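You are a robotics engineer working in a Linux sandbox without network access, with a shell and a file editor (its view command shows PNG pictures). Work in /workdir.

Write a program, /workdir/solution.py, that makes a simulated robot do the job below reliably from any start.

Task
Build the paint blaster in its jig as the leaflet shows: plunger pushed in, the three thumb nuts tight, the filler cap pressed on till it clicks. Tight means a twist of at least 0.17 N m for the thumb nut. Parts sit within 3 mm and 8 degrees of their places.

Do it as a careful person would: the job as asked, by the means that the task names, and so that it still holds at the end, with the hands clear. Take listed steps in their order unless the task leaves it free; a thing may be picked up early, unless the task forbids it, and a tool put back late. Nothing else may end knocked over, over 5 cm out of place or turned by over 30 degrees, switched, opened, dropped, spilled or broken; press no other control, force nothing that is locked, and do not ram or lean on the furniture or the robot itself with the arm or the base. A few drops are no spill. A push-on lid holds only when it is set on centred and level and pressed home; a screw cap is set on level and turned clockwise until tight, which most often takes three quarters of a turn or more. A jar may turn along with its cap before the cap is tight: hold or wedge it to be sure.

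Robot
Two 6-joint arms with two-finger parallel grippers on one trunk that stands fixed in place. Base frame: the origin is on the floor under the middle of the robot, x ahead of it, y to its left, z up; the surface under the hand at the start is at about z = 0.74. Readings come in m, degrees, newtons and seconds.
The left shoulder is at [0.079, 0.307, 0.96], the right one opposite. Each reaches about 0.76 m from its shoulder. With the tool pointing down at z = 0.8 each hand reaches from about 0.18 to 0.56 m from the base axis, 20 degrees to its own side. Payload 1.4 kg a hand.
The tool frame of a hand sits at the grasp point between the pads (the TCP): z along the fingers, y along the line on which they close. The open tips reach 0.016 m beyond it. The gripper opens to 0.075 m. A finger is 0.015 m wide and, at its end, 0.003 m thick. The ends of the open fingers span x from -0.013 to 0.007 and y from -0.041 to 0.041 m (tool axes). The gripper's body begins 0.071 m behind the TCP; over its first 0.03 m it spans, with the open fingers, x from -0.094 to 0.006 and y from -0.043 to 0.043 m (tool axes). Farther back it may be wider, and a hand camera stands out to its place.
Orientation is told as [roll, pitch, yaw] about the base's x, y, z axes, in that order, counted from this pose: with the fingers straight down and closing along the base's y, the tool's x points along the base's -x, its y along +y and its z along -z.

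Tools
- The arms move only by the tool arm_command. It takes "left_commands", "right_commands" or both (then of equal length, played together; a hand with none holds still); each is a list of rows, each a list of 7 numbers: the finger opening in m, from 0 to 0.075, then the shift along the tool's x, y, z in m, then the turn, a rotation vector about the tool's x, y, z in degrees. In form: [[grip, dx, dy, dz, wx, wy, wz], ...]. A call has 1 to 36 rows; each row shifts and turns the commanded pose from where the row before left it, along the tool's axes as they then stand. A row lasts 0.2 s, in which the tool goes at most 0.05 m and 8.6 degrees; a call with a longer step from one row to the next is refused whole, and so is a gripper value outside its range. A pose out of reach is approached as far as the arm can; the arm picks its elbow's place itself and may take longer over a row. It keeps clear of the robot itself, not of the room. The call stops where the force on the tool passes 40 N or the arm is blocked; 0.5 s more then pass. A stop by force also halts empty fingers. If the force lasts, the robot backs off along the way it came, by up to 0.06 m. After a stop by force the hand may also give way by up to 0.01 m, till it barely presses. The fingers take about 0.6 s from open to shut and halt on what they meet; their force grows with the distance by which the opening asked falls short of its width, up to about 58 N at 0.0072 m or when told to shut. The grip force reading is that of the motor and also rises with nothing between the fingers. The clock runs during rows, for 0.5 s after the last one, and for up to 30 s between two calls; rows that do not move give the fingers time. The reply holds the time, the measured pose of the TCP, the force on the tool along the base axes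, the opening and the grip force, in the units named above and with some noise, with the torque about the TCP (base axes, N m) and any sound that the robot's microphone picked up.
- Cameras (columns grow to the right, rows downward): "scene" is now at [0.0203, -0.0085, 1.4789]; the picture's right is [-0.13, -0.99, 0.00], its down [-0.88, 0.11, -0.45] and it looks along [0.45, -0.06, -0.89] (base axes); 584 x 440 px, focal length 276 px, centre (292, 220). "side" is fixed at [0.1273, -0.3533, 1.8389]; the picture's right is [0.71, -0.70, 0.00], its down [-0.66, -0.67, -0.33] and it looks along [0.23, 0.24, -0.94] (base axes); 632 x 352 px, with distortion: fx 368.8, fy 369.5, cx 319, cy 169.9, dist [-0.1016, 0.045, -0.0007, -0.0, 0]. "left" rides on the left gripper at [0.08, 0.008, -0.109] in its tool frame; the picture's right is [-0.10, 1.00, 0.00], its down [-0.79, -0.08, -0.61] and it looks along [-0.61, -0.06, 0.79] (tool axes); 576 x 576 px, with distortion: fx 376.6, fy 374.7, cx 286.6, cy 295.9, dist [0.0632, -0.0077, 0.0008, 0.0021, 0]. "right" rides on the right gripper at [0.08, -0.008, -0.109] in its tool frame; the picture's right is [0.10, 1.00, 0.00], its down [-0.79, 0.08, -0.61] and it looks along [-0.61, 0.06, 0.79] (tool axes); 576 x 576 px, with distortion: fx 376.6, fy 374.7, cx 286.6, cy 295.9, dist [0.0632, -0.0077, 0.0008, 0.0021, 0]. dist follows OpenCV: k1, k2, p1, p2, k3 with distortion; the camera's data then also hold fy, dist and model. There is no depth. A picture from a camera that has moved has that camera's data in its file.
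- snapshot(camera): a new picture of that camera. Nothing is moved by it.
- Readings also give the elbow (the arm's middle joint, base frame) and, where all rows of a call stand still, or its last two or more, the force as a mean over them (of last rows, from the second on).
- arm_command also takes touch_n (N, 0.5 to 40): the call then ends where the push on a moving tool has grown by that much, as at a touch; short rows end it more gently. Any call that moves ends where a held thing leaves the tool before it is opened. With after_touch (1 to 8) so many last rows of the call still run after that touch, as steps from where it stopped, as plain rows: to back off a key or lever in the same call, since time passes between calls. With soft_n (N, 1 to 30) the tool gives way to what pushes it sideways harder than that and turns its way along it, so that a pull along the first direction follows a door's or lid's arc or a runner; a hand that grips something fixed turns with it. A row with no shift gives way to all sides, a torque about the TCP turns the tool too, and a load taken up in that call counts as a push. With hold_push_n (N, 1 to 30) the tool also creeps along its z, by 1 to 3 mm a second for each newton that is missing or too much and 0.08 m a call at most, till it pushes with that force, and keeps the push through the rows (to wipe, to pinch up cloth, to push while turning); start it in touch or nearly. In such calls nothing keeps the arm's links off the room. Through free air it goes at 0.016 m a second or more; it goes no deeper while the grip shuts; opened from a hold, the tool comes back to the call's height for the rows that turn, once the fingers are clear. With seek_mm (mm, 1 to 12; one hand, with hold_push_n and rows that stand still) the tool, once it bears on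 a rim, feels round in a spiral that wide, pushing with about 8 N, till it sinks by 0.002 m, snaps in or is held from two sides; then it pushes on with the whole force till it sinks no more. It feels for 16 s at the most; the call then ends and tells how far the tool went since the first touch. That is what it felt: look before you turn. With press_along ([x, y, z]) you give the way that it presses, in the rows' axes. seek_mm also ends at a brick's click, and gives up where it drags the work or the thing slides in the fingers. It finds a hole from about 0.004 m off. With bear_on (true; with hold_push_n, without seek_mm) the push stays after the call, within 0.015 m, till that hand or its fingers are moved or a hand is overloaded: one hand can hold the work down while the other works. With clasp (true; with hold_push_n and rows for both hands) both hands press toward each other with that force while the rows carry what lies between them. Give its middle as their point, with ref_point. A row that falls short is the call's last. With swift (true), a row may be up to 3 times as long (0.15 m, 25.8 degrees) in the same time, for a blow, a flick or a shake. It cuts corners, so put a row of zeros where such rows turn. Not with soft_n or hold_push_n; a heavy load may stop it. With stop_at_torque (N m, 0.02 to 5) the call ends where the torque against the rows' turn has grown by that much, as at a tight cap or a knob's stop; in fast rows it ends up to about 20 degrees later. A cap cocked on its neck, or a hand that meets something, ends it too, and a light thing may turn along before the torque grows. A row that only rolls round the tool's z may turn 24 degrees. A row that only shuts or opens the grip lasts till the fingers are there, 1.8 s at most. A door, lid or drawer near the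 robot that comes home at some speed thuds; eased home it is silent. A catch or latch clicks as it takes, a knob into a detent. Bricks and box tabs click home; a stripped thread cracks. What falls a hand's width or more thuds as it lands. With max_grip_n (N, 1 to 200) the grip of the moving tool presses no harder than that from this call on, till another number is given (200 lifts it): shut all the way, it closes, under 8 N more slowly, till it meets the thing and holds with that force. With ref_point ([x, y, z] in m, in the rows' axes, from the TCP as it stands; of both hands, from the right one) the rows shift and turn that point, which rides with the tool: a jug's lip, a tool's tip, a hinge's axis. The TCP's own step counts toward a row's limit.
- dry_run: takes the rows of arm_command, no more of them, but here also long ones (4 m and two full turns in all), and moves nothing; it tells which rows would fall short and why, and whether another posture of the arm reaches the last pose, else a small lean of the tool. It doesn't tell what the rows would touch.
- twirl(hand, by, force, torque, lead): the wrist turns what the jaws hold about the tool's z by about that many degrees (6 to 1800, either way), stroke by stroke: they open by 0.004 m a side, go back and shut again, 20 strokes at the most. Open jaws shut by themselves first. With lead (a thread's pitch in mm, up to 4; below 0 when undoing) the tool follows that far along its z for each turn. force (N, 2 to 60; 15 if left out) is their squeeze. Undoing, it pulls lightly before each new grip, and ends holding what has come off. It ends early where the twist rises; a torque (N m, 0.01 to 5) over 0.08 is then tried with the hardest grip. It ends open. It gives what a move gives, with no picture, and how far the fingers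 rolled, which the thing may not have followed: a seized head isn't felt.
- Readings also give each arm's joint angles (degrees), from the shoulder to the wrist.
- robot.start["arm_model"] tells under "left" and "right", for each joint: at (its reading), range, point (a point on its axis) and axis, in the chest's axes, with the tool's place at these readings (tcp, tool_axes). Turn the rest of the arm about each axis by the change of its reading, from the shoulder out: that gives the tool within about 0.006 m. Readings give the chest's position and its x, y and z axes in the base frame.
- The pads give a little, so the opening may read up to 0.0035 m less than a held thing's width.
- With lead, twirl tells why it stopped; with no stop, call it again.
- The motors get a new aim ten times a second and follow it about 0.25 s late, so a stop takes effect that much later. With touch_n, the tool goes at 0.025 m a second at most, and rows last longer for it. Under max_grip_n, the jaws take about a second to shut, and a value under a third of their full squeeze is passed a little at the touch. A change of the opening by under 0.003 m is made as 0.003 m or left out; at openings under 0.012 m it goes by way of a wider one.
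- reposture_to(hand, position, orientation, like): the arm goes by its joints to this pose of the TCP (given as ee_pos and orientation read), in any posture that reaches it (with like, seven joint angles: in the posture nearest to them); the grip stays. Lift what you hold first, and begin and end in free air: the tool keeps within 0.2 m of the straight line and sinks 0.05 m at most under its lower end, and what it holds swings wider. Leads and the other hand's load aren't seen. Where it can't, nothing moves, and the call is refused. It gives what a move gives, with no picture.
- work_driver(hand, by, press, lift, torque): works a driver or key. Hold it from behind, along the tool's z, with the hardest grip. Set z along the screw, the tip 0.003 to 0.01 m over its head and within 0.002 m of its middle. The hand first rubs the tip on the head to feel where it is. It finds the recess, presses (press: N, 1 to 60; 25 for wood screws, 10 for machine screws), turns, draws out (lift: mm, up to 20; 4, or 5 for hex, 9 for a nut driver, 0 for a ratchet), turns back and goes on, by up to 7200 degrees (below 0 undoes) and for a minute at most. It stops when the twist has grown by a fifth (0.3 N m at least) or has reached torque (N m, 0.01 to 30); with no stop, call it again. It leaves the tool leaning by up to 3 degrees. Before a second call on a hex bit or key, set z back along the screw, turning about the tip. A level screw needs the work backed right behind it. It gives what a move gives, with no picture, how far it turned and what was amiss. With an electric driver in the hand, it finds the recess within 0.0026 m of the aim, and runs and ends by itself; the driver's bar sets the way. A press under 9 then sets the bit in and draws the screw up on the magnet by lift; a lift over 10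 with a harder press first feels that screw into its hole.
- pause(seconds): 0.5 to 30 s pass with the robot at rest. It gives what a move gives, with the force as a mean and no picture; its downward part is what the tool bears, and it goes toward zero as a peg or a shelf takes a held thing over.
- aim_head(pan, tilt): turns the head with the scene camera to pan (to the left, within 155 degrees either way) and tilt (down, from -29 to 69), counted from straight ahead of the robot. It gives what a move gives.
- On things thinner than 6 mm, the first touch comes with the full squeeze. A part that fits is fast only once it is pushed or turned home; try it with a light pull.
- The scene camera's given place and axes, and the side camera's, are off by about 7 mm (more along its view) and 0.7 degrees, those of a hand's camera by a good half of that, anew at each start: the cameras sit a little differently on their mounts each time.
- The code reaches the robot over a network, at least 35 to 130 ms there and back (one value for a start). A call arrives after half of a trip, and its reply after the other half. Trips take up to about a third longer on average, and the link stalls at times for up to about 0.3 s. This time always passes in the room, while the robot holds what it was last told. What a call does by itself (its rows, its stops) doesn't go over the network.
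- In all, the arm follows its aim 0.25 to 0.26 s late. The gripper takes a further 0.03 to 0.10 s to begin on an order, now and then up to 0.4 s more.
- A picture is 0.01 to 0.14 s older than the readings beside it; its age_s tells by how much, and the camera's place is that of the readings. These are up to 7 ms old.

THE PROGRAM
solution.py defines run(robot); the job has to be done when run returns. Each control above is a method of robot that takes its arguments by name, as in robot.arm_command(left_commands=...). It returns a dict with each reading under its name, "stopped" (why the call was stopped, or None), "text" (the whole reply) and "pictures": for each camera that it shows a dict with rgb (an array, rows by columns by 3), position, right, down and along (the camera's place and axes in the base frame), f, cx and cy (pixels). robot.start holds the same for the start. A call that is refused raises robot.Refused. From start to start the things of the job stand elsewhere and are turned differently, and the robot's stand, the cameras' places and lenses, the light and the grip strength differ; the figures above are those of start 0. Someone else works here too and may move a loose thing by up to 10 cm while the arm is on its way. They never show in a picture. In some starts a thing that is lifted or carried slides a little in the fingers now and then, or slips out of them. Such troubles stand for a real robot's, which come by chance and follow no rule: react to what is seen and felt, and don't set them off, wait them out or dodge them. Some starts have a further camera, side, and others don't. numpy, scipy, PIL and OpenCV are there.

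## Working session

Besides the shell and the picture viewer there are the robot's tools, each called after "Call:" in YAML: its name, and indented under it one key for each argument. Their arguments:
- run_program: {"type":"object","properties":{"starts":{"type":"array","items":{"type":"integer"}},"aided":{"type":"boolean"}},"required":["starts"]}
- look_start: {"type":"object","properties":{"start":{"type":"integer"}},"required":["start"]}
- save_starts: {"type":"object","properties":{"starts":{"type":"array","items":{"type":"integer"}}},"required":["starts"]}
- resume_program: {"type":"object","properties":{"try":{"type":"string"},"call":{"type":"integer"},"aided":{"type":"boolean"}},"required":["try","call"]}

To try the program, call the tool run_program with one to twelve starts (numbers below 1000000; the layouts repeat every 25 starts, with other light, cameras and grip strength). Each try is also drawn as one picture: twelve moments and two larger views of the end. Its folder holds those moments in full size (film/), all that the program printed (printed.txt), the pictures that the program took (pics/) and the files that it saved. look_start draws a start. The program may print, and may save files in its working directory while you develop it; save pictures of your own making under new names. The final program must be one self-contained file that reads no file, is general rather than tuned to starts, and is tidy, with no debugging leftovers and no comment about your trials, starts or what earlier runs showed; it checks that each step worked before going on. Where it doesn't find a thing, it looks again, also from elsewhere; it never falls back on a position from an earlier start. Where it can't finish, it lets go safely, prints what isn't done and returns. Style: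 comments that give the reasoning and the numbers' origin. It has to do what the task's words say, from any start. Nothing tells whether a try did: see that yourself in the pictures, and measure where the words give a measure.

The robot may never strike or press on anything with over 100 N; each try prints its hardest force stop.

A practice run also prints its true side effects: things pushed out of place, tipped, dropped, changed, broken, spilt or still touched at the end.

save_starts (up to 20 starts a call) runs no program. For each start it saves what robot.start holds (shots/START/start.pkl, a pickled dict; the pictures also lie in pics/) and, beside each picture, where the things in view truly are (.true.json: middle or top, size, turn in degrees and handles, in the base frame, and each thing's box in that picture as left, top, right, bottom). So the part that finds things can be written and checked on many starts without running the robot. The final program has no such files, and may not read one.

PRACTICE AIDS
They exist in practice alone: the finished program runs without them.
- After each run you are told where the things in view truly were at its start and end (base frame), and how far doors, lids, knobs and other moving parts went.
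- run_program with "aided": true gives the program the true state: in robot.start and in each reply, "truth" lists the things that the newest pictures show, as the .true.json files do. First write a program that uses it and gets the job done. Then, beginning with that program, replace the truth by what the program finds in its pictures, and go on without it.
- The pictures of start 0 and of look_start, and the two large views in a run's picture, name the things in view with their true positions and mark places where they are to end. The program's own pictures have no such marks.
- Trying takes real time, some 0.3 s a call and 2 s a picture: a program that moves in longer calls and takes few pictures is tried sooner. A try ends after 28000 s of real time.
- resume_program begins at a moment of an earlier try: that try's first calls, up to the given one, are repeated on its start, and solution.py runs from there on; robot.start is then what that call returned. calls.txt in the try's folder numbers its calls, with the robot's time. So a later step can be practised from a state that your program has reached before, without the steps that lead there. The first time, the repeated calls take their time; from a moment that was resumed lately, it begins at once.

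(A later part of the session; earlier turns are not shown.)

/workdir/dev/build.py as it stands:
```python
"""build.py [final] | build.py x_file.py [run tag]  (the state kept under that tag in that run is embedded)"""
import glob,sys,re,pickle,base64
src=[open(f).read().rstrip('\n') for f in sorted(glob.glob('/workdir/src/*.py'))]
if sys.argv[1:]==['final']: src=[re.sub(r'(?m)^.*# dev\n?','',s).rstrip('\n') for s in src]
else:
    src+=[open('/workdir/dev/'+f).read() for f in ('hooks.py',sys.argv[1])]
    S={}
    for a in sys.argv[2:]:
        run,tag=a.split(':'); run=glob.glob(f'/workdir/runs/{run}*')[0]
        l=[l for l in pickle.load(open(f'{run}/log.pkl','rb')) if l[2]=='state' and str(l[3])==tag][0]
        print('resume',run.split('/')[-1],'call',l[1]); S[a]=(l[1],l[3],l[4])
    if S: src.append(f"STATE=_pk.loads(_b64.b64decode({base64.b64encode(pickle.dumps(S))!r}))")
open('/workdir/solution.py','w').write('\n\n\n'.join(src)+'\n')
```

```bash
cd /workdir; cp -r src bak/src_c10a; cd dev; python build.py x_full.py; cat x_full.py; cat hooks.py; python -m pyflakes ../solution.py 2>&1 | head -20; cat ../src/h_handle.py
```

```text
_run=run
def run(robot):
    robot=Log(robot)
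    try: _run(robot)
    finally: save()
# dev only: logging
import pickle as _pk, time as _tm, base64 as _b64, traceback as _tb
LOG=[]; CUR={'n':0,'t0':_tm.process_time()}
class Log:
    def __init__(s,robot): s.r=robot; s.start=robot.start; s.Refused=robot.Refused; note('start',{a:b for a,b in s.start.items() if a!='pictures'})
    def __getattr__(s,n):
        f=getattr(s.r,n)
        def g(**k):
            CUR['n']+=1
            r=f(**k)
            for p in (r.get('pictures') or {}).values(): p['call']=CUR['n']
            LOG.append(('call',CUR['n'],n,k,{a:b for a,b in r.items() if a!='pictures'}))
            if r.get('truth'): CUR['truth']=r['truth']
            return r
        return g
_pi=Picture.__init__
def _pinit(self,data): _pi(self,data); self.call=data.get('call',0)
Picture.__init__=_pinit
SHAPES={id(k.shape):k.name for k in ORDER+[REST]}; SHAPES[id(KNOB)]='plunger'; SHAPES[id(JIG)]=SHAPES[id(SHUT)]='jig'
_fi=Fit.__init__
def _finit(self,pic,shape,T,*a,**k):
    _fi(self,pic,shape,T,*a,**k)
    if id(shape) in SHAPES and k.get('most')!=250: note('fit',pic.call,SHAPES[id(shape)],pic.cam,T,self.T,self.score,self.clear,self.length)
Fit.__init__=_finit
_le=Arm.learn; _lo=Arm.loosen
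def _learn(self,predict,seen,cover):
    note('learn',self.name,predict.__name__,self.read,self.errors.copy(),predict(self.errors),seen,cover,self.width,self.told_seat,self.foot); _le(self,predict,seen,cover)
def _loosen(self,share): note('loosen',self.name,share,self.read); _lo(self,share)
Arm.learn=_learn; Arm.loosen=_loosen
def note(*a): LOG.append(('note',CUR['n'])+a)
def small(T): return '['+' '.join(f'{v:.1f}' for v in untwist(T)*[1,1,1,57.3,57.3,57.3])+']'
def say(*a): note('say',' '.join(f'{v:.2f}' if isinstance(v,(float,np.floating)) else str(v) for v in a))
def save(): _pk.dump(LOG,open('log.pkl','wb')); print('calls',CUR['n'],'cpu',round(_tm.process_time()-CUR['t0']),'MB',__import__('resource').getrusage(0).ru_maxrss//1024)
KINDS={k.name:k for k in ORDER+[REST]}
def keep_state(b,tag):
    note('state',tag,dict(jig=b.jig,leaf=b.leaflet[1],parts=[(p.kind.name,p.T,p.score,p.seated) for p in b.parts],
        arms=[{k:(b.parts.index(v) if isinstance(v,Part) else v) for k,v in vars(a).items() if k not in('robot','grasp')} for a in b.arms]))
def restore(robot,s):
    b=Bench.__new__(Bench); b.robot=robot; b.jig=s['jig']; b.leaflet=LEAFLET,s['leaf']; b.misses=collections.Counter(); b.doubted=[]; b.parts=[]; b.arms=[]
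    for n,T,sc,se in s['parts']: p=Part(KINDS[n],T,sc); p.seated=se; b.parts.append(p)
    for d in s['arms']:
        a=Arm.__new__(Arm); a.heard=''; a.grasp=None; vars(a).update(d); a.robot=robot; b.arms.append(a)
        if a.load is not None: a.load=b.parts[a.load]
    return b
TRUE={'pump cylinder':CYLINDER,'blaster plunger':PLUNGER,'valve block':VALVE,'blaster barrel':BARREL,'nozzle':NOZZLE,'blaster trigger':TRIGGER,'trigger spring':SPRING,'air chamber':CHAMBER,'blaster tank':TANK,'blaster cover':COVER,'filler cap':CAP,'thumb nut':NUT,'plunger rest':REST}
OFF={VALVE:(-2.4,0),TRIGGER:(-1,9.5),TANK:(0,5.2),COVER:(-103.5,5)}
def parts_from_truth(b,t):
    S=[x for x in t if 'shell' in x['name']][0]['centre']
    M=b.jig@inv(flat(S[0]*1000,S[1]*1000,748,-90)@shift(-103.5,5,0))
    for x in t:
        k=TRUE.get(x['name'])
        if k:
            T=M@flat(x['centre'][0]*1000,x['centre'][1]*1000,740,x['yaw'])@shift(*OFF.get(k,(0,0)))
            if k is PLUNGER: T=T@shift(z=x['centre'][2]*1000-740)@turn(Y,-4.5)@shift(z=-11)
            b.parts.append(Part(k,T))
STATE=None
np.set_printoptions(precision=2,suppress=True,linewidth=170)
python3.13: No module named pyflakes
# ---------------------------------------------------------------------------------------------
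# Taking and setting down. The arms yield by about 2.5 mm to a newton, so a few mm of overtravel
# are a light touch, and a part finds its way down a lead-in by itself.
# ---------------------------------------------------------------------------------------------
def approach(bench, part, arm, G, opening):
    """Brings the hand just above its pose G in the part's frame, and sees twice where the part is."""
    bench.make_way(arm)
    arm.opening = opening
    bench.travel(arm, shift(z=50) @ part.T @ G)
    for rise, reach in ((22, 12), (0, 4)):
        pic = bench.look(arm)
        # A part in the jig has just been seen from two sides, which is better than one look among the others.
        if not part.seated:
            fit = refit(bench, pic, part, reach)
            say('take', part.kind.name, rise, fit.score, small(inv(part.T) @ blend([fit])))  # dev
            if fit.score < 0.3:
                raise Again(f'the {part.kind.name} is not where it was')
            part.put(blend([fit]))
            if arm.slack(part.T @ G) < -2.5:
                raise Replan(f'the {part.kind.name} is beyond this grasp')
        if rise:
            arm.move(shift(z=rise) @ part.T @ G)


def touch_down(bench, part, arm, G):
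    """A touch on the flat top beside the part tells the hand's height better than the pictures do."""
    goal, fingers = part.T @ G, hand_shape(round(arm.width), 'fingers roots body')
    V = apply(goal, fingers.verts)
    tips = V[V[:, 2] < V[:, 2].min() + 0.5]
    under = floor(np.vstack([tips + d for d in (4 * X, 4 * Y, -4 * X, -4 * Y)]), bench.bodies())
    down = shift(z=under.max() - tips[0, 2]) @ goal
    if np.ptp(under) > 1 or clearance((fingers, shift(z=3) @ down), bench.bodies()) < 2:
        return
    for depth in (6, 13):
        arm.move(shift(z=-depth) @ down, mm=5, free=False)
        # Friction alone holds the hand up to 3 mm above its aim.
        if (miss := arm.tool[2, 3] - down[2, 3]) > 3 - depth:
            break
    # The lowest part is 11 mm high.
    if miss > 9:
        raise Again('the fingers came down on something')
    before = arm.tool
    arm.touched(under.max())
    # The part was seen from the hand, so it shifts with it.
    part.put(shift(*(arm.tool - before)[:3, 3]) @ part.T)


def take(bench, part, hold):
    """Grips the part. Its pose in the tool frame is kept as arm.held."""
    arm, grasp, kind = hold.arm, hold.grasp, part.kind
    G = inv(part.T) @ hold.T @ grasp.T
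    approach(bench, part, arm, G, grasp.opening(hold.spare))
    bench.misses[arm, grasp] += 1
    touch_down(bench, part, arm, G)
    goal = part.T @ G
    for _ in range(3):
        arm.move(goal, mm=10)
        say('at', small(inv(goal) @ arm.tool))  # dev
        if abs(arm.tool[2, 3] - goal[2, 3]) < 1.2:
            break
    if arm.tool[2, 3] > goal[2, 3] + 3.5:
        raise Again(f'the fingers came down on the {kind.name}')
    arm.fingers(0, max_grip_n=kind.squeeze)
    say('width', arm.width, grasp.width)  # dev
    # The opening reads up to 3.5 mm less than the thing is wide.
    if abs(arm.width - grasp.width + 1) > 4:
        raise Again(f'the fingers missed the {kind.name}')
    bench.misses[arm, grasp] -= 1
    # The fingers centre and square the part between them; along the pads it stays where it lay.
    error = untwist(inv(arm.tool) @ goal) * (1, 0, 1, 0.5, 1, 0.5)
    arm.load, arm.grasp, arm.held = part, grasp, twist(error) @ inv(grasp.T)
    part.seated = False


def lift(bench, arm):
    arm.move(shift(z=30) @ arm.tool)
    check_load(bench, arm, fresh=True)


def check_load(bench, arm, fresh=False):
    """Sees how the load lies in the fingers.

    The first view has the plainest background; later ones replace it only if the load has slid,
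    and never for the spring, through which the background shows.
    """
    part = arm.load
    if not arm.holding:
        raise Again(f'the {part.kind.name} has slipped out')
    pic = bench.look(arm)
    tool = pic.cam @ inv(arm.seat())
    if fresh or not part.kind.shape.rough:
        frame = flat(*tool[:3, 3], yaw_of(tool @ turn(Z, 90)) + 90)
        others = [pic.hand] + bench.bodies(but=part)
        near, wide = (Fit(pic, part.kind.shape, tool @ arm.held, spread_of((mm, 0.7, mm / 1.5), (0.3, pitch, 1.5)),
                          reach, others, frame) for mm, pitch, reach in ((1.5, 0.05, 5), (4, 2, 16)))
        say('held', near.score, small(inv(frame) @ blend([near]) @ inv(tool @ arm.held) @ frame), wide.score, small(inv(frame) @ blend([wide]) @ inv(tool @ arm.held) @ frame), arm.width, pic.fixed)  # dev
        fit = wide if wide.score > near.score + 0.1 else near
        T = blend([fit])
        if fit.score > 0.3 and (fresh or fit is wide or gap(T, tool @ arm.held)[0] > 1.5):
            arm.held = inv(tool) @ T
    part.T = tool @ arm.held


def let_go(arm, spare):
    # The strain is taken out of the arm first, or the hand would jump as the fingers open.
    arm.move(arm.tool, free=False)
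    width = arm.width
    for _ in range(3):
        arm.fingers(width + spare + 1)
        if arm.width > min(width + 2.5, WIDE - 3):
            break
        # Tips that are stuck in a pocket would lift the shell by it. Shut, they come out with the part.
        say('STUCK', arm.width, width)  # dev
        arm.fingers(0)
        arm.move(shift(z=3) @ arm.tool, free=False)
    arm.load = None
    arm.move(shift(z=45) @ arm.tool)


def lay_down(bench, part, hold):
    arm = hold.arm
    bench.travel(arm, shift(z=15) @ hold.T @ inv(arm.held))
    arm.move(hold.T @ inv(arm.held), mm=6, push=-2 * Z)
    say('laid', small(inv(hold.T) @ arm.tool @ arm.held), arm.force)  # dev
    part.level = TABLE
    part.put(arm.tool @ arm.held)
    let_go(arm, hold.spare)


def nudge(bench, part):
    """Slides the part over the table to where it is easier to take."""
    if bench.on_jig(part.kind, part.T):
        raise Failed(f'the {part.kind.name} lies on the jig where no hand can take it')
    arm, T, opening, path = plan_nudge(bench, part)
    G = inv(part.T) @ T
    approach(bench, part, arm, G, opening)
    touch_down(bench, part, arm, G)
    T = part.T @ G
    arm.move(T, mm=8, free=False)
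    if opening:
        arm.fingers(0, max_grip_n=20)
    arm.move([M @ T for M in path], mm=10, degrees=5, free=False)
    part.T = path[-1] @ part.T
    if opening:
        arm.fingers(max(opening, arm.width + 10))
    arm.move(shift(z=45) @ arm.tool)


def hover(bench, arm, T, rim):
    """Brings the load by sight to 3 mm above the rim that it would land on if it missed T."""
    bench.travel(arm, shift(z=rim + 25) @ T @ inv(arm.held))
    check_load(bench, arm)
    T = shift(z=rim + 3) @ T
    for _ in range(3):
        arm.move(T @ inv(arm.held), mm=10)
        check_load(bench, arm)
        say('off', small(inv(T) @ arm.load.T))  # dev
        if np.linalg.norm((arm.load.T - T)[:2, 3]) < 2.5:
            break


def offset(arm, T):
    """Where the load is, seen from the pose T."""
    return (inv(T) @ arm.tool @ arm.held)[:3, 3]


def ring(radius, u=X, v=Y):
    """Shifts that go once and a little more round a circle and end at its middle."""
    return [shift(*radius * (u * np.cos(a) + v * np.sin(a))) for a in np.arange(15) * np.pi / 6] + [np.eye(4)]


def feel_in(arm, T, enough, radii=(2, 3.5, 5, 6.5, 8)):
    """Lowers the load to T; where it lands on a rim, it is slid round in widening circles.

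    The joints' friction swallows the first 3 mm of a circle. Gives the height that is left.
    """
    radii, goal = list(radii), T @ inv(arm.held)
    while (before := offset(arm, T)[2]) > enough:
        arm.move(shift(z=max(before - 6, -3)) @ goal, mm=2.5, free=False)
        say('down', small(inv(T) @ arm.tool @ arm.held), arm.force)  # dev
        if (height := offset(arm, T)[2]) > max(before - 1.5, enough):
            if not radii:
                break
            arm.move([shift(z=height - 1) @ S @ goal for S in ring(radii.pop(0))], mm=2.5, push=-1.5 * Z)
            say('ring', radii, small(inv(T) @ arm.tool @ arm.held), arm.force)  # dev
    return offset(arm, T)[2]


# ---------------------------------------------------------------------------------------------
# Fitting. Each routine starts with the part in the hand and ends with the hand clear above it.
# ---------------------------------------------------------------------------------------------
def drop_in(bench, arm, T):
    kind = arm.load.kind
    hover(bench, arm, T, kind.rim)
    # The height is felt to about 1 mm, so in the shallowest pockets the search is kept short.
    height = feel_in(arm, T, min(kind.rim / 2, 2.5), (2, 3.5, 5, 6.5, 8) if kind.rim > 4 else (2, 3.5, 5))
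    if height > 3.5:
        raise Again(f'the {kind.name} does not go down')
    arm.move([shift(z=height - 1) @ S @ T @ inv(arm.held) for S in ring(1.5)], mm=2.5, push=-3 * Z)
    say('push', small(inv(T) @ arm.tool @ arm.held), arm.force)  # dev
    let_go(arm, 4)


def slide(arm, T):
    """Slides the plunger along the bore to T, 3.5 mm short of where it would bottom. Gives the way that is left.

    The hand aims a little low all the way: a rod that rides high lifts the cylinder out of its pocket.
    """
    lead, radii, low = 0.0, [2, 3.5, 5], shift(z=-2) @ T
    with contextlib.suppress(Again):
        for _ in range(14):
            left = offset(arm, T)[0]
            say('slide', small(inv(T) @ arm.tool @ arm.held), arm.force)  # dev
            if abs(left) < 0.8:
                break
            arm.move(low @ shift(max(left - 14, lead)) @ inv(arm.held), mm=4, free=False)
            now = offset(arm, T)[0]
            if now < 5:
                lead = np.clip(lead - 0.7 * now, -6, 6)
            elif now > left - 3:
                # The tip has met the cylinder's face beside the bore.
                if not radii:
                    break
                path = [low @ shift(now - 5) @ S @ inv(arm.held) for S in ring(radii.pop(0), Y, Z)]
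                arm.move(path, mm=2.5, free=False)
    arm.load.T, arm.load.seated = T @ shift(offset(arm, T)[0]), True
    return offset(arm, T)[0]


def slide_in(bench, arm, T):
    """The plunger is laid into the muzzle's notch, which guides it into the bore."""
    plunger = arm.load
    hover(bench, arm, T @ shift(STROKE), PLUNGER.rim)
    feel_in(arm, T @ shift(STROKE), 1.5, (2, 3.5))
    if slide(arm, T) > 5 and arm.holding:
        plunger.seated = False
        arm.move(T @ shift(STROKE) @ inv(arm.held), mm=6, free=False)
        raise Again('the plunger does not go in')
    let_go(arm, 10)
    trim(bench, plunger)


def screw_on(bench, arm, T):
    """Runs a nut down its stud stroke by stroke and tightens it."""
    def arc(start, end, z=1.0):
        angles = np.linspace(start, end, int(abs(start - end) / 10) + 2)
        return [shift(z=z) @ T @ turn(Z, a) @ inv(arm.held) for a in angles]

    def stroke(*legs, **options):
        """Gives the twist on the nut and how far the pads are off its middle; they roll off it if it stands."""
        with contextlib.suppress(Again):
            arm.move(*legs, free=False, **options)
        say('nut', small(inv(T) @ arm.tool @ arm.held), arm.force, arm.moment + np.cross(arm.tool[:3, 3] - T[:3, 3], arm.force) / 1000, arm.width)  # dev
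        moment = arm.moment + np.cross(arm.tool[:3, 3] - T[:3, 3], arm.force) / 1000
        return np.r_[moment[2], offset(arm, T)[:2]]

    # The nut drops over the stud's end and meets the thread 9 mm above its seat.
    top = shift(z=9) @ T @ turn(Z, SWING)
    hover(bench, arm, top, NUT.rim - 9)
    if feel_in(arm, top, 2) > 3:
        raise Again('the thumb nut does not go on its stud')
    arm.move(arc(SWING, -SWING, 8), push=-2 * Z)
    width, at, free, firm = arm.width, -SWING, [], 0
    arm.load = None
    # The 9 mm take some 19 strokes of 120 degrees. They are fast till the nut shows signs of standing.
    for _ in range(21):
        free.append(stroke(width + 14, arc(at, SWING), 0, arc(SWING, -SWING), degrees=24, swift=True, max_grip_n=30))
        more = free[-1] - np.median(free, axis=0)
        if len(free) > 14 and (more[0] > 0.14 or np.hypot(*more[1:]) > 4):
            break
        if len(free) < 4 and arm.width < width / 2:
            raise Again('the thumb nut has come off its stud')
    # The twist reads true to about 0.05 N m, so it has to read 0.21 three times. The pads slip at
    # about 0.01 N m for each N of grip, which keeps the thread safe. They hold better on some
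    # turns of the knurl than on others, so each new grip begins at another angle.
    for k in range(24):
        start = SWING - 7.5 * (k % 4)
        stroke(width + 14, arc(at, start), 0, degrees=24, swift=True, max_grip_n=min(36 + 2 * k, 56))
        for at in np.arange(start - 15, -SWING - 1, -15):
            more = stroke(arc(at + 15, at)) - np.median(free, axis=0)
            firm += more[0] > 0.21 and arm.width > width / 2
            if firm == 3:
                say('TIGHT', len(free), k)  # dev
                return let_go(arm, 14)
            if np.hypot(*more[1:]) > 7:
                break
    raise Failed('a thumb nut does not get tight')


def press_on(bench, arm, T):
    """Sets the cap on the tank's neck and presses, harder and harder, till the microphone hears it snap."""
    hover(bench, arm, T, CAP.rim)
    height = feel_in(arm, T, 4)
    if height > 5:
        raise Again('the filler cap does not go on')
    arm.heard = ''
    # The pads carry about as much as they grip, and the robot stops a push at 40 N.
    arm.fingers(0, max_grip_n=55)
    for force in (12, 18, 24, 30, 35, 40, 45):
        arm.move(shift(z=height) @ T @ inv(arm.held), push=-force * Z)
        say('press', force, small(inv(T) @ arm.tool @ arm.held), arm.force, arm.heard)  # dev
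        if 'snap' in arm.heard or 'click' in arm.heard:
            arm.move(T @ inv(arm.held), free=False)
            return let_go(arm, 8)
    raise Again('the filler cap does not click')


# ---------------------------------------------------------------------------------------------
# Checking what has been fitted.
# ---------------------------------------------------------------------------------------------
def presence(bench, pic, part):
    """The share of the part's pixels whose hue is nearer to its own than to that of what lies behind it."""
    px = pic.pixels(apply(part.T, part.kind.shape.skin))
    px = px[pic.inside(px)][:2000]
    if not len(px):
        return 0.0
    bodies = [(shape, inv(pic.cam) @ T) for shape, T in [part.body, pic.hand] + bench.bodies(but=part)]
    here, gone = (tones(0.6 * PAINT_RGB[cast(some, pic.rays(px))[2]])[:, 1:] for some in (bodies, bodies[1:]))
    seen, change = tones(sample(pic.layer(0.6), px[None])[0])[:, 1:], here - gone
    telling = np.linalg.norm(change, axis=1) > 0.3
    return (((seen - (here + gone) / 2) * change).sum(1)[telling] > 0).sum() / (telling.sum() + 1)


def misplaced(bench, arm, part, limit):
    """Where the seated part is seen, if its views agree that it is that many mm or 6 degrees off; else None."""
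    kind, T, seen, shown = part.kind, part.T, [], False
    middle = T @ shift(*kind.shape.middle)
    for angle in (0, 50, -50):
        pic = bench.visit(arm, middle[:3, 3], 200, angle) if angle else bench.look(arm)
        if not pic:
            continue
        fit = Fit(pic, kind.shape, T, spread_of((3, 3, 0.3), (2, 2, 4)), 11, [pic.hand] + bench.bodies(but=part), middle)
        off = untwist(inv(middle) @ fit.T @ inv(T) @ middle)
        say('RESULT', kind.name, fit.score, presence(bench, pic, part), off * (1, 1, 1, 57.3, 57.3, 57.3), pic.fixed)  # dev
        seen.append([*off[:2], np.degrees(off[5])])
        x, y, turned = np.mean(seen, axis=0)
        # An empty pocket has much the same outline as its part, and scores up to 0.4.
        shown = shown or presence(bench, pic, part) > 0.5 or fit.score > 0.5
        if shown and np.hypot(x, y) < limit and abs(turned) < 6:
            return None
    if not shown or np.hypot(x, y) > 6:
        raise Again(f'the {kind.name} is not in its place')
    return middle @ flat(x, y, 0, turned) @ inv(middle) @ T


def handiest(bench, part, T):
    return min(holds(bench, part, T, seated=True).values(), key=lambda h: h.cost + h.grasp.cost, default=None)


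def set_right(bench, arm, part):
    """Takes a seated part again and sets it in anew, twice at the most, while it is seen out of place."""
    # The spring's outline is vague by 3 mm.
    T, limit = part.T, 4.5 if part.kind is SPRING else 2.6
    for more in (0, 0.4, 1.2):
        seen = misplaced(bench, arm, part, limit + more)
        if seen is None or more > 1 or not (hold := handiest(bench, part, T)):
            return seen is None
        say('REDO', part.kind.name)  # dev
        arm, part.T = hold.arm, seen
        take(bench, part, Hold(arm, hold.grasp, seen @ inv(T) @ hold.T, 9))
        lift(bench, arm)
        drop_in(bench, arm, hold.T)
        part.T, part.seated = T, True


def see_depth(bench, plunger):
    """Sees from the side how far the plunger has slid. It also rolls onto a flat of its 12-sided rod.

    Glare on the knob shifts its edges by a mm in one view, and the other way in a view 25 degrees round.
    """
    knob, seen = plunger.T @ shift(*PLUNGER.patch), []
    arm = bench.nearest(knob[:3, 3])
    for angle in np.array([0, 25, -25]) - arm.bearing(knob[:3, 3]):
        if len(seen) < 2 and (pic := bench.visit(arm, knob[:3, 3], 200, angle)):
            fit = Fit(pic, KNOB, plunger.T, spread_of((4, 0.5, 0.3), (8, 0.3, 0.5)), 16,
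                      [pic.hand] + bench.bodies(but=plunger), knob)
            say('DEPTH', fit.score, apply(inv(bench.jig) @ fit.T, PLUNGER.patch)[0] - 39.6, pic.fixed)  # dev
            if fit.score > 0.2:
                seen.append(apply(inv(knob) @ fit.T, PLUNGER.patch)[0])
    if not seen:
        raise Again('the plunger is not to be seen in its place')
    plunger.T = plunger.T @ shift(np.mean(seen))


def trim(bench, plunger, limit=1.5):
    """Slides the plunger to its seat again, thrice at the most, while it is seen that many mm off."""
    seat = bench.jig @ PLUNGER.seats[0]
    for more in (0, 0.3, 0.6, 1):
        see_depth(bench, plunger)
        right = gap(seat, plunger.T)[0] < limit + more
        if right or more == 1 or not (hold := handiest(bench, plunger, seat)):
            return right
        say('REDO plunger', hold.arm.name, hold.grasp.lean)  # dev
        with contextlib.suppress(Again):
            take(bench, plunger, Hold(hold.arm, hold.grasp, plunger.T, 10))
            slide(hold.arm, seat)
        let_go(hold.arm, max(hold.grasp.opening(8) - hold.arm.width, 3))


def set_in(bench, part, hold):
    """Fits the part that the hand holds, and checks it. Nut and cap tell by feel and sound."""
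    special = {PLUNGER: slide_in, NUT: screw_on, CAP: press_on}.get(part.kind)
    part.level = None
    (special or drop_in)(bench, hold.arm, hold.T)
    if not part.seated:
        part.T, part.seated = hold.T, True
    if not special and not set_right(bench, hold.arm, part):
        print(f'The {part.kind.name} may not sit quite right.')
    if part.kind is COVER:
        bench.landmark = SHUT
```

Call:
run_program:
  starts: [118,119,120,121,122,123,129,136]
  aided: true

```text
start 118: the program ran to its end; ended at 1413 s after 566 calls; force stops 0; side effects: none; picture: runs/027_start118/film.png
truly, at the start (base frame, m): pump cylinder middle [0.545, -0.321, 0.754], turned 1.0 degrees; blaster plunger middle [0.55, 0.383, 0.749], turned 103.0 degrees; valve block middle [0.424, -0.244, 0.753], turned -103.0 degrees; blaster barrel middle [0.672, -0.43, 0.748], turned -25.0 degrees; nozzle middle [0.468, -0.401, 0.749], turned 3.0 degrees; blaster trigger middle [0.523, -0.484, 0.746], turned -125.0 degrees; trigger spring middle [0.651, 0.172, 0.746], turned -140.0 degrees; air chamber middle [0.439, -0.33, 0.753], turned 77.0 degrees; blaster tank middle [0.664, -0.004, 0.761], turned -93.0 degrees; blaster cover middle [0.414, 0.252, 0.754], turned 88.0 degrees; filler cap middle [0.357, -0.246, 0.746], turned -68.0 degrees; thumb nut middle [0.335, -0.046, 0.745], turned -49.0 degrees; thumb nut middle [0.519, -0.271, 0.745], turned 97.0 degrees; thumb nut middle [0.346, -0.353, 0.745], turned -116.0 degrees; studded blaster shell middle [0.475, -0.034, 0.771], turned -90.0 degrees
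truly, at the end (base frame, m): pump cylinder middle [0.501, -0.081, 0.765], turned -90.0 degrees; blaster plunger middle [0.501, -0.127, 0.765], turned -90.0 degrees; valve block middle [0.515, -0.021, 0.763], turned -91.0 degrees; blaster barrel middle [0.532, -0.076, 0.765], turned 90.0 degrees; nozzle middle [0.532, -0.144, 0.765], turned -90.0 degrees; blaster trigger middle [0.485, 0.013, 0.765], turned -92.0 degrees; trigger spring middle [0.511, 0.032, 0.765], turned -90.0 degrees; air chamber middle [0.45, 0.054, 0.764], turned 77.0 degrees; blaster tank middle [0.574, -0.031, 0.769], turned -91.0 degrees; blaster cover middle [0.475, -0.033, 0.779], turned -90.0 degrees; filler cap middle [0.578, -0.046, 0.788], turned -31.0 degrees; thumb nut middle [0.535, 0.053, 0.788], turned -121.0 degrees; thumb nut middle [0.513, -0.136, 0.788], turned 147.0 degrees; thumb nut middle [0.415, 0.062, 0.788], turned -56.0 degrees
The blaster is built.
calls 566 cpu 106 MB 261

start 119: the program ran to its end; ended at 1820 s after 727 calls; force stops 0; side effects: none; picture: runs/027_start119/film.png
truly, at the start (base frame, m): pump cylinder middle [0.591, -0.107, 0.754], turned -37.0 degrees; blaster plunger middle [0.719, 0.419, 0.749], turned -38.0 degrees; valve block middle [0.363, -0.201, 0.753], turned -129.0 degrees; blaster barrel middle [0.298, -0.28, 0.748], turned -162.0 degrees; nozzle middle [0.485, -0.269, 0.749], turned -85.0 degrees; blaster trigger middle [0.291, 0.059, 0.746], turned -27.0 degrees; air chamber middle [0.582, 0.09, 0.753], turned 19.0 degrees; blaster tank middle [0.369, 0.327, 0.761], turned -105.0 degrees; blaster cover middle [0.407, 0.559, 0.754], turned 89.0 degrees; filler cap middle [0.399, -0.139, 0.746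], turned -171.0 degrees; thumb nut middle [0.315, -0.071, 0.745], turned -133.0 degrees; thumb nut middle [0.588, -0.343, 0.745], turned 104.0 degrees; thumb nut middle [0.445, -0.184, 0.745], turned -175.0 degrees; studded blaster shell middle [0.425, 0.117, 0.771], turned -90.0 degrees; plunger rest middle [0.55, 0.465, 0.745], turned -90.0 degrees
truly, at the end (base frame, m): pump cylinder middle [0.45, 0.069, 0.765], turned -90.0 degrees; blaster plunger middle [0.45, 0.014, 0.765], turned -90.0 degrees; valve block middle [0.464, 0.129, 0.763], turned -90.0 degrees; blaster barrel middle [0.481, 0.074, 0.765], turned 90.0 degrees; nozzle middle [0.481, 0.008, 0.765], turned -90.0 degrees; blaster trigger middle [0.434, 0.164, 0.765], turned -96.0 degrees; air chamber middle [0.398, 0.204, 0.764], turned -103.0 degrees; blaster tank middle [0.522, 0.121, 0.769], turned -90.0 degrees; blaster cover middle [0.424, 0.117, 0.779], turned -90.0 degrees; filler cap middle [0.399, -0.139, 0.746], turned -171.0 degrees; thumb nut middle [0.483, 0.204, 0.788], turned -64.0 degrees; thumb nut middle [0.363, 0.212, 0.788], turned -88.0 degrees; thumb nut middle [0.463, 0.015, 0.788], turned -93.0 degrees; plunger rest middle [0.55, 0.465, 0.745], turned -90.0 degrees
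plunger: the plunger is beyond this grasp; trying again
cover: the cover does not go down; trying again
cover: the cover does not go down; trying again
Stopped: a thumb nut does not get tight
Not fitted: thumb nut, filler cap
calls 727 cpu 117 MB 255

start 120: the program ran to its end; ended at 1586 s after 674 calls; force stops 0; side effects: none; picture: runs/027_start120/film.png
truly, at the start (base frame, m): pump cylinder middle [0.617, 0.121, 0.754], turned -92.0 degrees; blaster plunger middle [0.745, 0.394, 0.749], turned -147.0 degrees; valve block middle [0.535, -0.301, 0.753], turned -8.0 degrees; blaster barrel middle [0.447, -0.18, 0.748], turned 43.0 degrees; nozzle middle [0.338, -0.102, 0.749], turned 71.0 degrees; blaster trigger middle [0.644, -0.232, 0.746], turned 54.0 degrees; trigger spring middle [0.45, 0.584, 0.746], turned -128.0 degrees; air chamber middle [0.401, -0.337, 0.753], turned -99.0 degrees; blaster tank middle [0.551, 0.322, 0.761], turned -178.0 degrees; blaster cover middle [0.357, 0.456, 0.754], turned 172.0 degrees; filler cap middle [0.265, -0.243, 0.746], turned -20.0 degrees; thumb nut middle [0.381, -0.197, 0.745], turned 160.0 degrees; thumb nut middle [0.307, -0.356, 0.745], turned -13.0 degrees; thumb nut middle [0.503, -0.104, 0.745], turned 122.0 degrees; studded blaster shell middle [0.425, 0.116, 0.771], turned -90.0 degrees; plunger rest middle [0.55, 0.465, 0.745], turned -90.0 degrees
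truly, at the end (base frame, m): pump cylinder middle [0.45, 0.069, 0.765], turned -90.0 degrees; blaster plunger middle [0.451, 0.022, 0.765], turned -89.0 degrees; valve block middle [0.464, 0.129, 0.763], turned -90.0 degrees; blaster barrel middle [0.481, 0.074, 0.765], turned 90.0 degrees; nozzle middle [0.482, 0.007, 0.765], turned -90.0 degrees; blaster trigger middle [0.434, 0.163, 0.765], turned -94.0 degrees; trigger spring middle [0.46, 0.183, 0.765], turned -90.0 degrees; air chamber middle [0.399, 0.204, 0.764], turned 77.0 degrees; blaster tank middle [0.523, 0.121, 0.769], turned -91.0 degrees; blaster cover middle [0.425, 0.118, 0.779], turned -90.0 degrees; filler cap middle [0.528, 0.106, 0.788], turned -1.0 degrees; thumb nut middle [0.484, 0.203, 0.788], turned -145.0 degrees; thumb nut middle [0.364, 0.212, 0.788], turned 64.0 degrees; thumb nut middle [0.463, 0.015, 0.788], turned -167.0 degrees; plunger rest middle [0.55, 0.465, 0.745], turned -90.0 degrees
The blaster is built.
calls 674 cpu 129 MB 260

start 121: the program ran to its end; ended at 1431 s after 602 calls; force stops 0; side effects: none; picture: runs/027_start121/film.png
truly, at the start (base frame, m): pump cylinder middle [0.563, -0.168, 0.754], turned 60.0 degrees; blaster plunger middle [0.367, 0.556, 0.749], turned -74.0 degrees; valve block middle [0.548, -0.345, 0.753], turned -22.0 degrees; blaster barrel middle [0.423, -0.313, 0.748], turned 91.0 degrees; nozzle middle [0.271, -0.355, 0.749], turned 108.0 degrees; blaster trigger middle [0.653, -0.135, 0.746], turned 35.0 degrees; trigger spring middle [0.623, 0.262, 0.746], turned 177.0 degrees; air chamber middle [0.297, -0.121, 0.753], turned 86.0 degrees; blaster tank middle [0.62, 0.141, 0.761], turned 26.0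 degrees; blaster cover middle [0.353, 0.34, 0.754], turned -94.0 degrees; filler cap middle [0.514, -0.242, 0.746], turned 49.0 degrees; thumb nut middle [0.299, 0.009, 0.745], turned -35.0 degrees; thumb nut middle [0.592, -0.043, 0.745], turned 36.0 degrees; thumb nut middle [0.322, -0.21, 0.745], turned -129.0 degrees; studded blaster shell middle [0.425, 0.067, 0.771], turned -90.0 degrees; plunger rest middle [0.55, 0.415, 0.745], turned -90.0 degrees
truly, at the end (base frame, m): pump cylinder middle [0.451, 0.018, 0.765], turned -90.0 degrees; blaster plunger middle [0.45, -0.028, 0.765], turned -91.0 degrees; valve block middle [0.465, 0.078, 0.763], turned -90.0 degrees; blaster barrel middle [0.482, 0.023, 0.765], turned 90.0 degrees; nozzle middle [0.481, -0.044, 0.765], turned -90.0 degrees; blaster trigger middle [0.434, 0.112, 0.765], turned -92.0 degrees; air chamber middle [0.399, 0.153, 0.764], turned 77.0 degrees; blaster tank middle [0.524, 0.07, 0.769], turned -89.0 degrees; blaster cover middle [0.425, 0.066, 0.779], turned -90.0 degrees; filler cap middle [0.529, 0.055, 0.788], turned 125.0 degrees; thumb nut middle [0.484, 0.153, 0.788], turned -33.0 degrees; thumb nut middle [0.364, 0.161, 0.788], turned 0.0 degrees; thumb nut middle [0.463, -0.036, 0.788], turned -67.0 degrees; plunger rest middle [0.55, 0.415, 0.745], turned -90.0 degrees
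The blaster is built.
calls 602 cpu 106 MB 251

start 122: the program ran to its end; ended at 2602 s after 1116 calls; force stops 0; side effects: squirt shell was pushed out of place; picture: runs/027_start122/film.png
truly, at the start (base frame, m): pump cylinder middle [0.764, -0.224, 0.754], turned 160.0 degrees; blaster plunger middle [0.726, 0.398, 0.749], turned -171.0 degrees; valve block middle [0.439, -0.317, 0.753], turned -164.0 degrees; blaster barrel middle [0.528, -0.135, 0.748], turned 78.0 degrees; nozzle middle [0.659, 0.013, 0.749], turned -87.0 degrees; blaster trigger middle [0.334, -0.063, 0.746], turned 68.0 degrees; trigger spring middle [0.54, 0.459, 0.746], turned -2.0 degrees; air chamber middle [0.645, -0.1, 0.753], turned 136.0 degrees; blaster tank middle [0.621, 0.316, 0.761], turned 84.0 degrees; blaster cover middle [0.398, 0.449, 0.754], turned -99.0 degrees; filler cap middle [0.449, -0.252, 0.746], turned -72.0 degrees; thumb nut middle [0.317, -0.195, 0.745], turned -61.0 degrees; thumb nut middle [0.554, -0.25, 0.745], turned -118.0 degrees; thumb nut middle [0.404, -0.134, 0.745], turned -52.0 degrees; studded blaster shell middle [0.475, 0.116, 0.771], turned -90.0 degrees
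truly, at the end (base frame, m): pump cylinder middle [0.509, 0.246, 0.77], turned -71.0 degrees; blaster plunger middle [0.523, 0.203, 0.773], turned -71.0 degrees; valve block middle [0.503, 0.308, 0.763], turned -71.0 degrees; blaster barrel middle [0.537, 0.261, 0.769], turned 109.0 degrees; nozzle middle [0.558, 0.198, 0.775], turned -71.0 degrees; blaster trigger middle [0.463, 0.33, 0.762], turned -75.0 degrees; trigger spring middle [0.481, 0.357, 0.76], turned -71.0 degrees; air chamber middle [0.416, 0.357, 0.758], turned 96.0 degrees; blaster tank middle [0.561, 0.317, 0.765], turned -71.0 degrees; blaster cover middle [0.469, 0.284, 0.78], turned -71.0 degrees; filler cap middle [0.573, 0.303, 0.782], turned -55.0 degrees; thumb nut middle [0.538, 0.201, 0.797], turned -60.0 degrees; thumb nut middle [0.38, 0.355, 0.781], turned 72.0 degrees; thumb nut middle [0.496, 0.386, 0.781], turned 49.0 degrees; studded blaster shell middle [0.468, 0.284, 0.772], turned -71.0 degrees; plunger rest middle [0.6, 0.465, 0.745], turned -90.0 degrees
spring: stopped in row 6 (left hand): the held thing left the tool; the commanded pose is now the measured one; trying again
thumb nut: stopped in row 27 (right hand): the held thing left the tool; the commanded pose is now the measured one; trying again
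filler cap: stopped in row 4 (left hand): the arm was blocked; the commanded pose is now the measured one; trying again
filler cap: the filler cap is not where it was; trying again
filler cap: the filler cap is not where it was; trying again
filler cap: the filler cap is not where it was; trying again
filler cap: the filler cap is not where it was; trying again
filler cap: the filler cap is not where it was; trying again
filler cap: the filler cap is not where it was; trying again
filler cap: the fingers missed the filler cap; trying again
filler cap: the filler cap is not where it was; trying again
Stopped: the filler cap is nowhere to be seen
Not fitted: filler cap
calls 1116 cpu 324 MB 553

start 123: the program ran to its end; ended at 685 s after 321 calls; force stops 0; side effects: none; picture: runs/027_start123/film.png
truly, at the start (base frame, m): pump cylinder middle [0.6, -0.209, 0.754], turned -121.0 degrees; blaster plunger middle [0.601, 0.18, 0.749], turned 81.0 degrees; valve block middle [0.594, -0.44, 0.753], turned 87.0 degrees; blaster barrel middle [0.35, -0.225, 0.748], turned -21.0 degrees; nozzle middle [0.549, -0.356, 0.749], turned 144.0 degrees; blaster trigger middle [0.259, -0.49, 0.746], turned -144.0 degrees; trigger spring middle [0.301, 0.093, 0.746], turned -13.0 degrees; air chamber middle [0.59, -0.134, 0.753], turned -75.0 degrees; blaster tank middle [0.692, 0.3, 0.761], turned -86.0 degrees; blaster cover middle [0.355, 0.294, 0.754], turned -139.0 degrees; filler cap middle [0.637, -0.358, 0.746], turned 83.0 degrees; thumb nut middle [0.434, -0.468, 0.745], turned -7.0 degrees; thumb nut middle [0.257, -0.169, 0.745], turned 160.0 degrees; thumb nut middle [0.36, -0.417, 0.745], turned -45.0 degrees; studded blaster shell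 middle [0.425, -0.034, 0.771], turned -90.0 degrees; plunger rest middle [0.55, 0.315, 0.745], turned -90.0 degrees
truly, at the end (base frame, m): pump cylinder middle [0.6, -0.209, 0.754], turned -121.0 degrees; blaster plunger middle [0.601, 0.18, 0.749], turned 81.0 degrees; valve block middle [0.542, -0.448, 0.756], turned 161.0 degrees; blaster barrel middle [0.35, -0.225, 0.748], turned -21.0 degrees; nozzle middle [0.549, -0.356, 0.749], turned 144.0 degrees; blaster trigger middle [0.259, -0.49, 0.746], turned -144.0 degrees; trigger spring middle [0.301, 0.093, 0.746], turned -13.0 degrees; air chamber middle [0.398, 0.052, 0.764], turned -103.0 degrees; blaster tank middle [0.692, 0.3, 0.761], turned -86.0 degrees; blaster cover middle [0.355, 0.294, 0.754], turned -139.0 degrees; filler cap middle [0.637, -0.358, 0.746], turned 83.0 degrees; thumb nut middle [0.434, -0.468, 0.745], turned -7.0 degrees; thumb nut middle [0.257, -0.169, 0.745], turned 160.0 degrees; thumb nut middle [0.36, -0.417, 0.745], turned -45.0 degrees; plunger rest middle [0.55, 0.315, 0.745], turned -90.0 degrees
valve block: the valve block is not where it was; trying again
valve block: the valve block is not where it was; trying again
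valve block: the valve block is not where it was; trying again
valve block: the valve block is not where it was; trying again
Stopped: the valve block is nowhere to be seen
Not fitted: valve block, pump cylinder, plunger, nozzle, barrel, spring, trigger, tank, cover, thumb nut, thumb nut, thumb nut, filler cap
calls 321 cpu 116 MB 251

start 129: the program ran to its end; ended at 1475 s after 639 calls; force stops 0; side effects: none; picture: runs/027_start129/film.png
truly, at the start (base frame, m): pump cylinder middle [0.614, -0.063, 0.754], turned -79.0 degrees; blaster plunger middle [0.481, 0.301, 0.749], turned 79.0 degrees; valve block middle [0.484, -0.266, 0.753], turned 46.0 degrees; blaster barrel middle [0.34, -0.438, 0.748], turned 106.0 degrees; nozzle middle [0.61, -0.141, 0.749], turned 152.0 degrees; blaster trigger middle [0.68, -0.371, 0.746], turned 30.0 degrees; trigger spring middle [0.644, 0.098, 0.746], turned -178.0 degrees; air chamber middle [0.366, -0.233, 0.753], turned -2.0 degrees; blaster tank middle [0.259, 0.01, 0.761], turned -119.0 degrees; blaster cover middle [0.348, 0.344, 0.754], turned -91.0 degrees; filler cap middle [0.428, -0.382, 0.746], turned 77.0 degrees; thumb nut middle [0.558, -0.229, 0.745], turned -12.0 degrees; thumb nut middle [0.495, -0.344, 0.745], turned -152.0 degrees; thumb nut middle [0.584, -0.297, 0.745], turned 35.0 degrees; studded blaster shell middle [0.425, 0.016, 0.771], turned -90.0 degrees
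truly, at the end (base frame, m): pump cylinder middle [0.451, -0.033, 0.765], turned -90.0 degrees; blaster plunger middle [0.451, -0.078, 0.765], turned -90.0 degrees; valve block middle [0.465, 0.028, 0.763], turned -89.0 degrees; blaster barrel middle [0.482, -0.027, 0.765], turned -90.0 degrees; nozzle middle [0.483, -0.094, 0.765], turned -89.0 degrees; blaster trigger middle [0.434, 0.061, 0.765], turned -89.0 degrees; air chamber middle [0.399, 0.102, 0.764], turned -103.0 degrees; blaster tank middle [0.524, 0.02, 0.769], turned -90.0 degrees; blaster cover middle [0.426, 0.016, 0.779], turned -90.0 degrees; filler cap middle [0.529, 0.005, 0.788], turned 152.0 degrees; thumb nut middle [0.484, 0.103, 0.788], turned 104.0 degrees; thumb nut middle [0.464, -0.087, 0.788], turned -98.0 degrees; thumb nut middle [0.364, 0.11, 0.788], turned 116.0 degrees; plunger rest middle [0.55, 0.365, 0.745], turned -90.0 degrees
The blaster is built.
calls 639 cpu 120 MB 327

start 136: the program ran to its end; ended at 1284 s after 519 calls; force stops 0; side effects: none; picture: runs/027_start136/film.png
truly, at the start (base frame, m): pump cylinder middle [0.595, -0.155, 0.754], turned -99.0 degrees; blaster plunger middle [0.504, 0.224, 0.749], turned 93.0 degrees; valve block middle [0.504, -0.204, 0.753], turned 125.0 degrees; blaster barrel middle [0.649, -0.27, 0.748], turned -87.0 degrees; nozzle middle [0.384, -0.222, 0.749], turned -168.0 degrees; blaster trigger middle [0.377, -0.352, 0.746], turned 64.0 degrees; trigger spring middle [0.607, 0.252, 0.746], turned -36.0 degrees; air chamber middle [0.565, -0.332, 0.753], turned 46.0 degrees; blaster tank middle [0.591, 0.168, 0.761], turned -112.0 degrees; blaster cover middle [0.345, 0.318, 0.754],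 turned -98.0 degrees; filler cap middle [0.48, -0.305, 0.746], turned 19.0 degrees; thumb nut middle [0.288, -0.169, 0.745], turned -69.0 degrees; thumb nut middle [0.321, -0.296, 0.745], turned 157.0 degrees; thumb nut middle [0.409, -0.277, 0.745], turned -54.0 degrees; studded blaster shell middle [0.425, 0.017, 0.771], turned -90.0 degrees; plunger rest middle [0.55, 0.365, 0.745], turned -90.0 degrees
truly, at the end (base frame, m): pump cylinder middle [0.451, -0.031, 0.765], turned -90.0 degrees; blaster plunger middle [0.45, -0.076, 0.765], turned -91.0 degrees; valve block middle [0.465, 0.029, 0.763], turned -90.0 degrees; blaster barrel middle [0.482, -0.026, 0.765], turned 90.0 degrees; nozzle middle [0.481, -0.093, 0.765], turned -91.0 degrees; blaster trigger middle [0.435, 0.064, 0.765], turned -95.0 degrees; trigger spring middle [0.461, 0.083, 0.765], turned -90.0 degrees; air chamber middle [0.399, 0.104, 0.764], turned 77.0 degrees; blaster tank middle [0.524, 0.021, 0.769], turned -91.0 degrees; blaster cover middle [0.426, 0.018, 0.779], turned -90.0 degrees; filler cap middle [0.529, 0.006, 0.788], turned 97.0 degrees; thumb nut middle [0.485, 0.104, 0.788], turned -110.0 degrees; thumb nut middle [0.365, 0.112, 0.788], turned -176.0 degrees; thumb nut middle [0.463, -0.085, 0.788], turned -44.0 degrees; plunger rest middle [0.55, 0.365, 0.745], turned -90.0 degrees
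The blaster is built.
calls 519 cpu 105 MB 241
```

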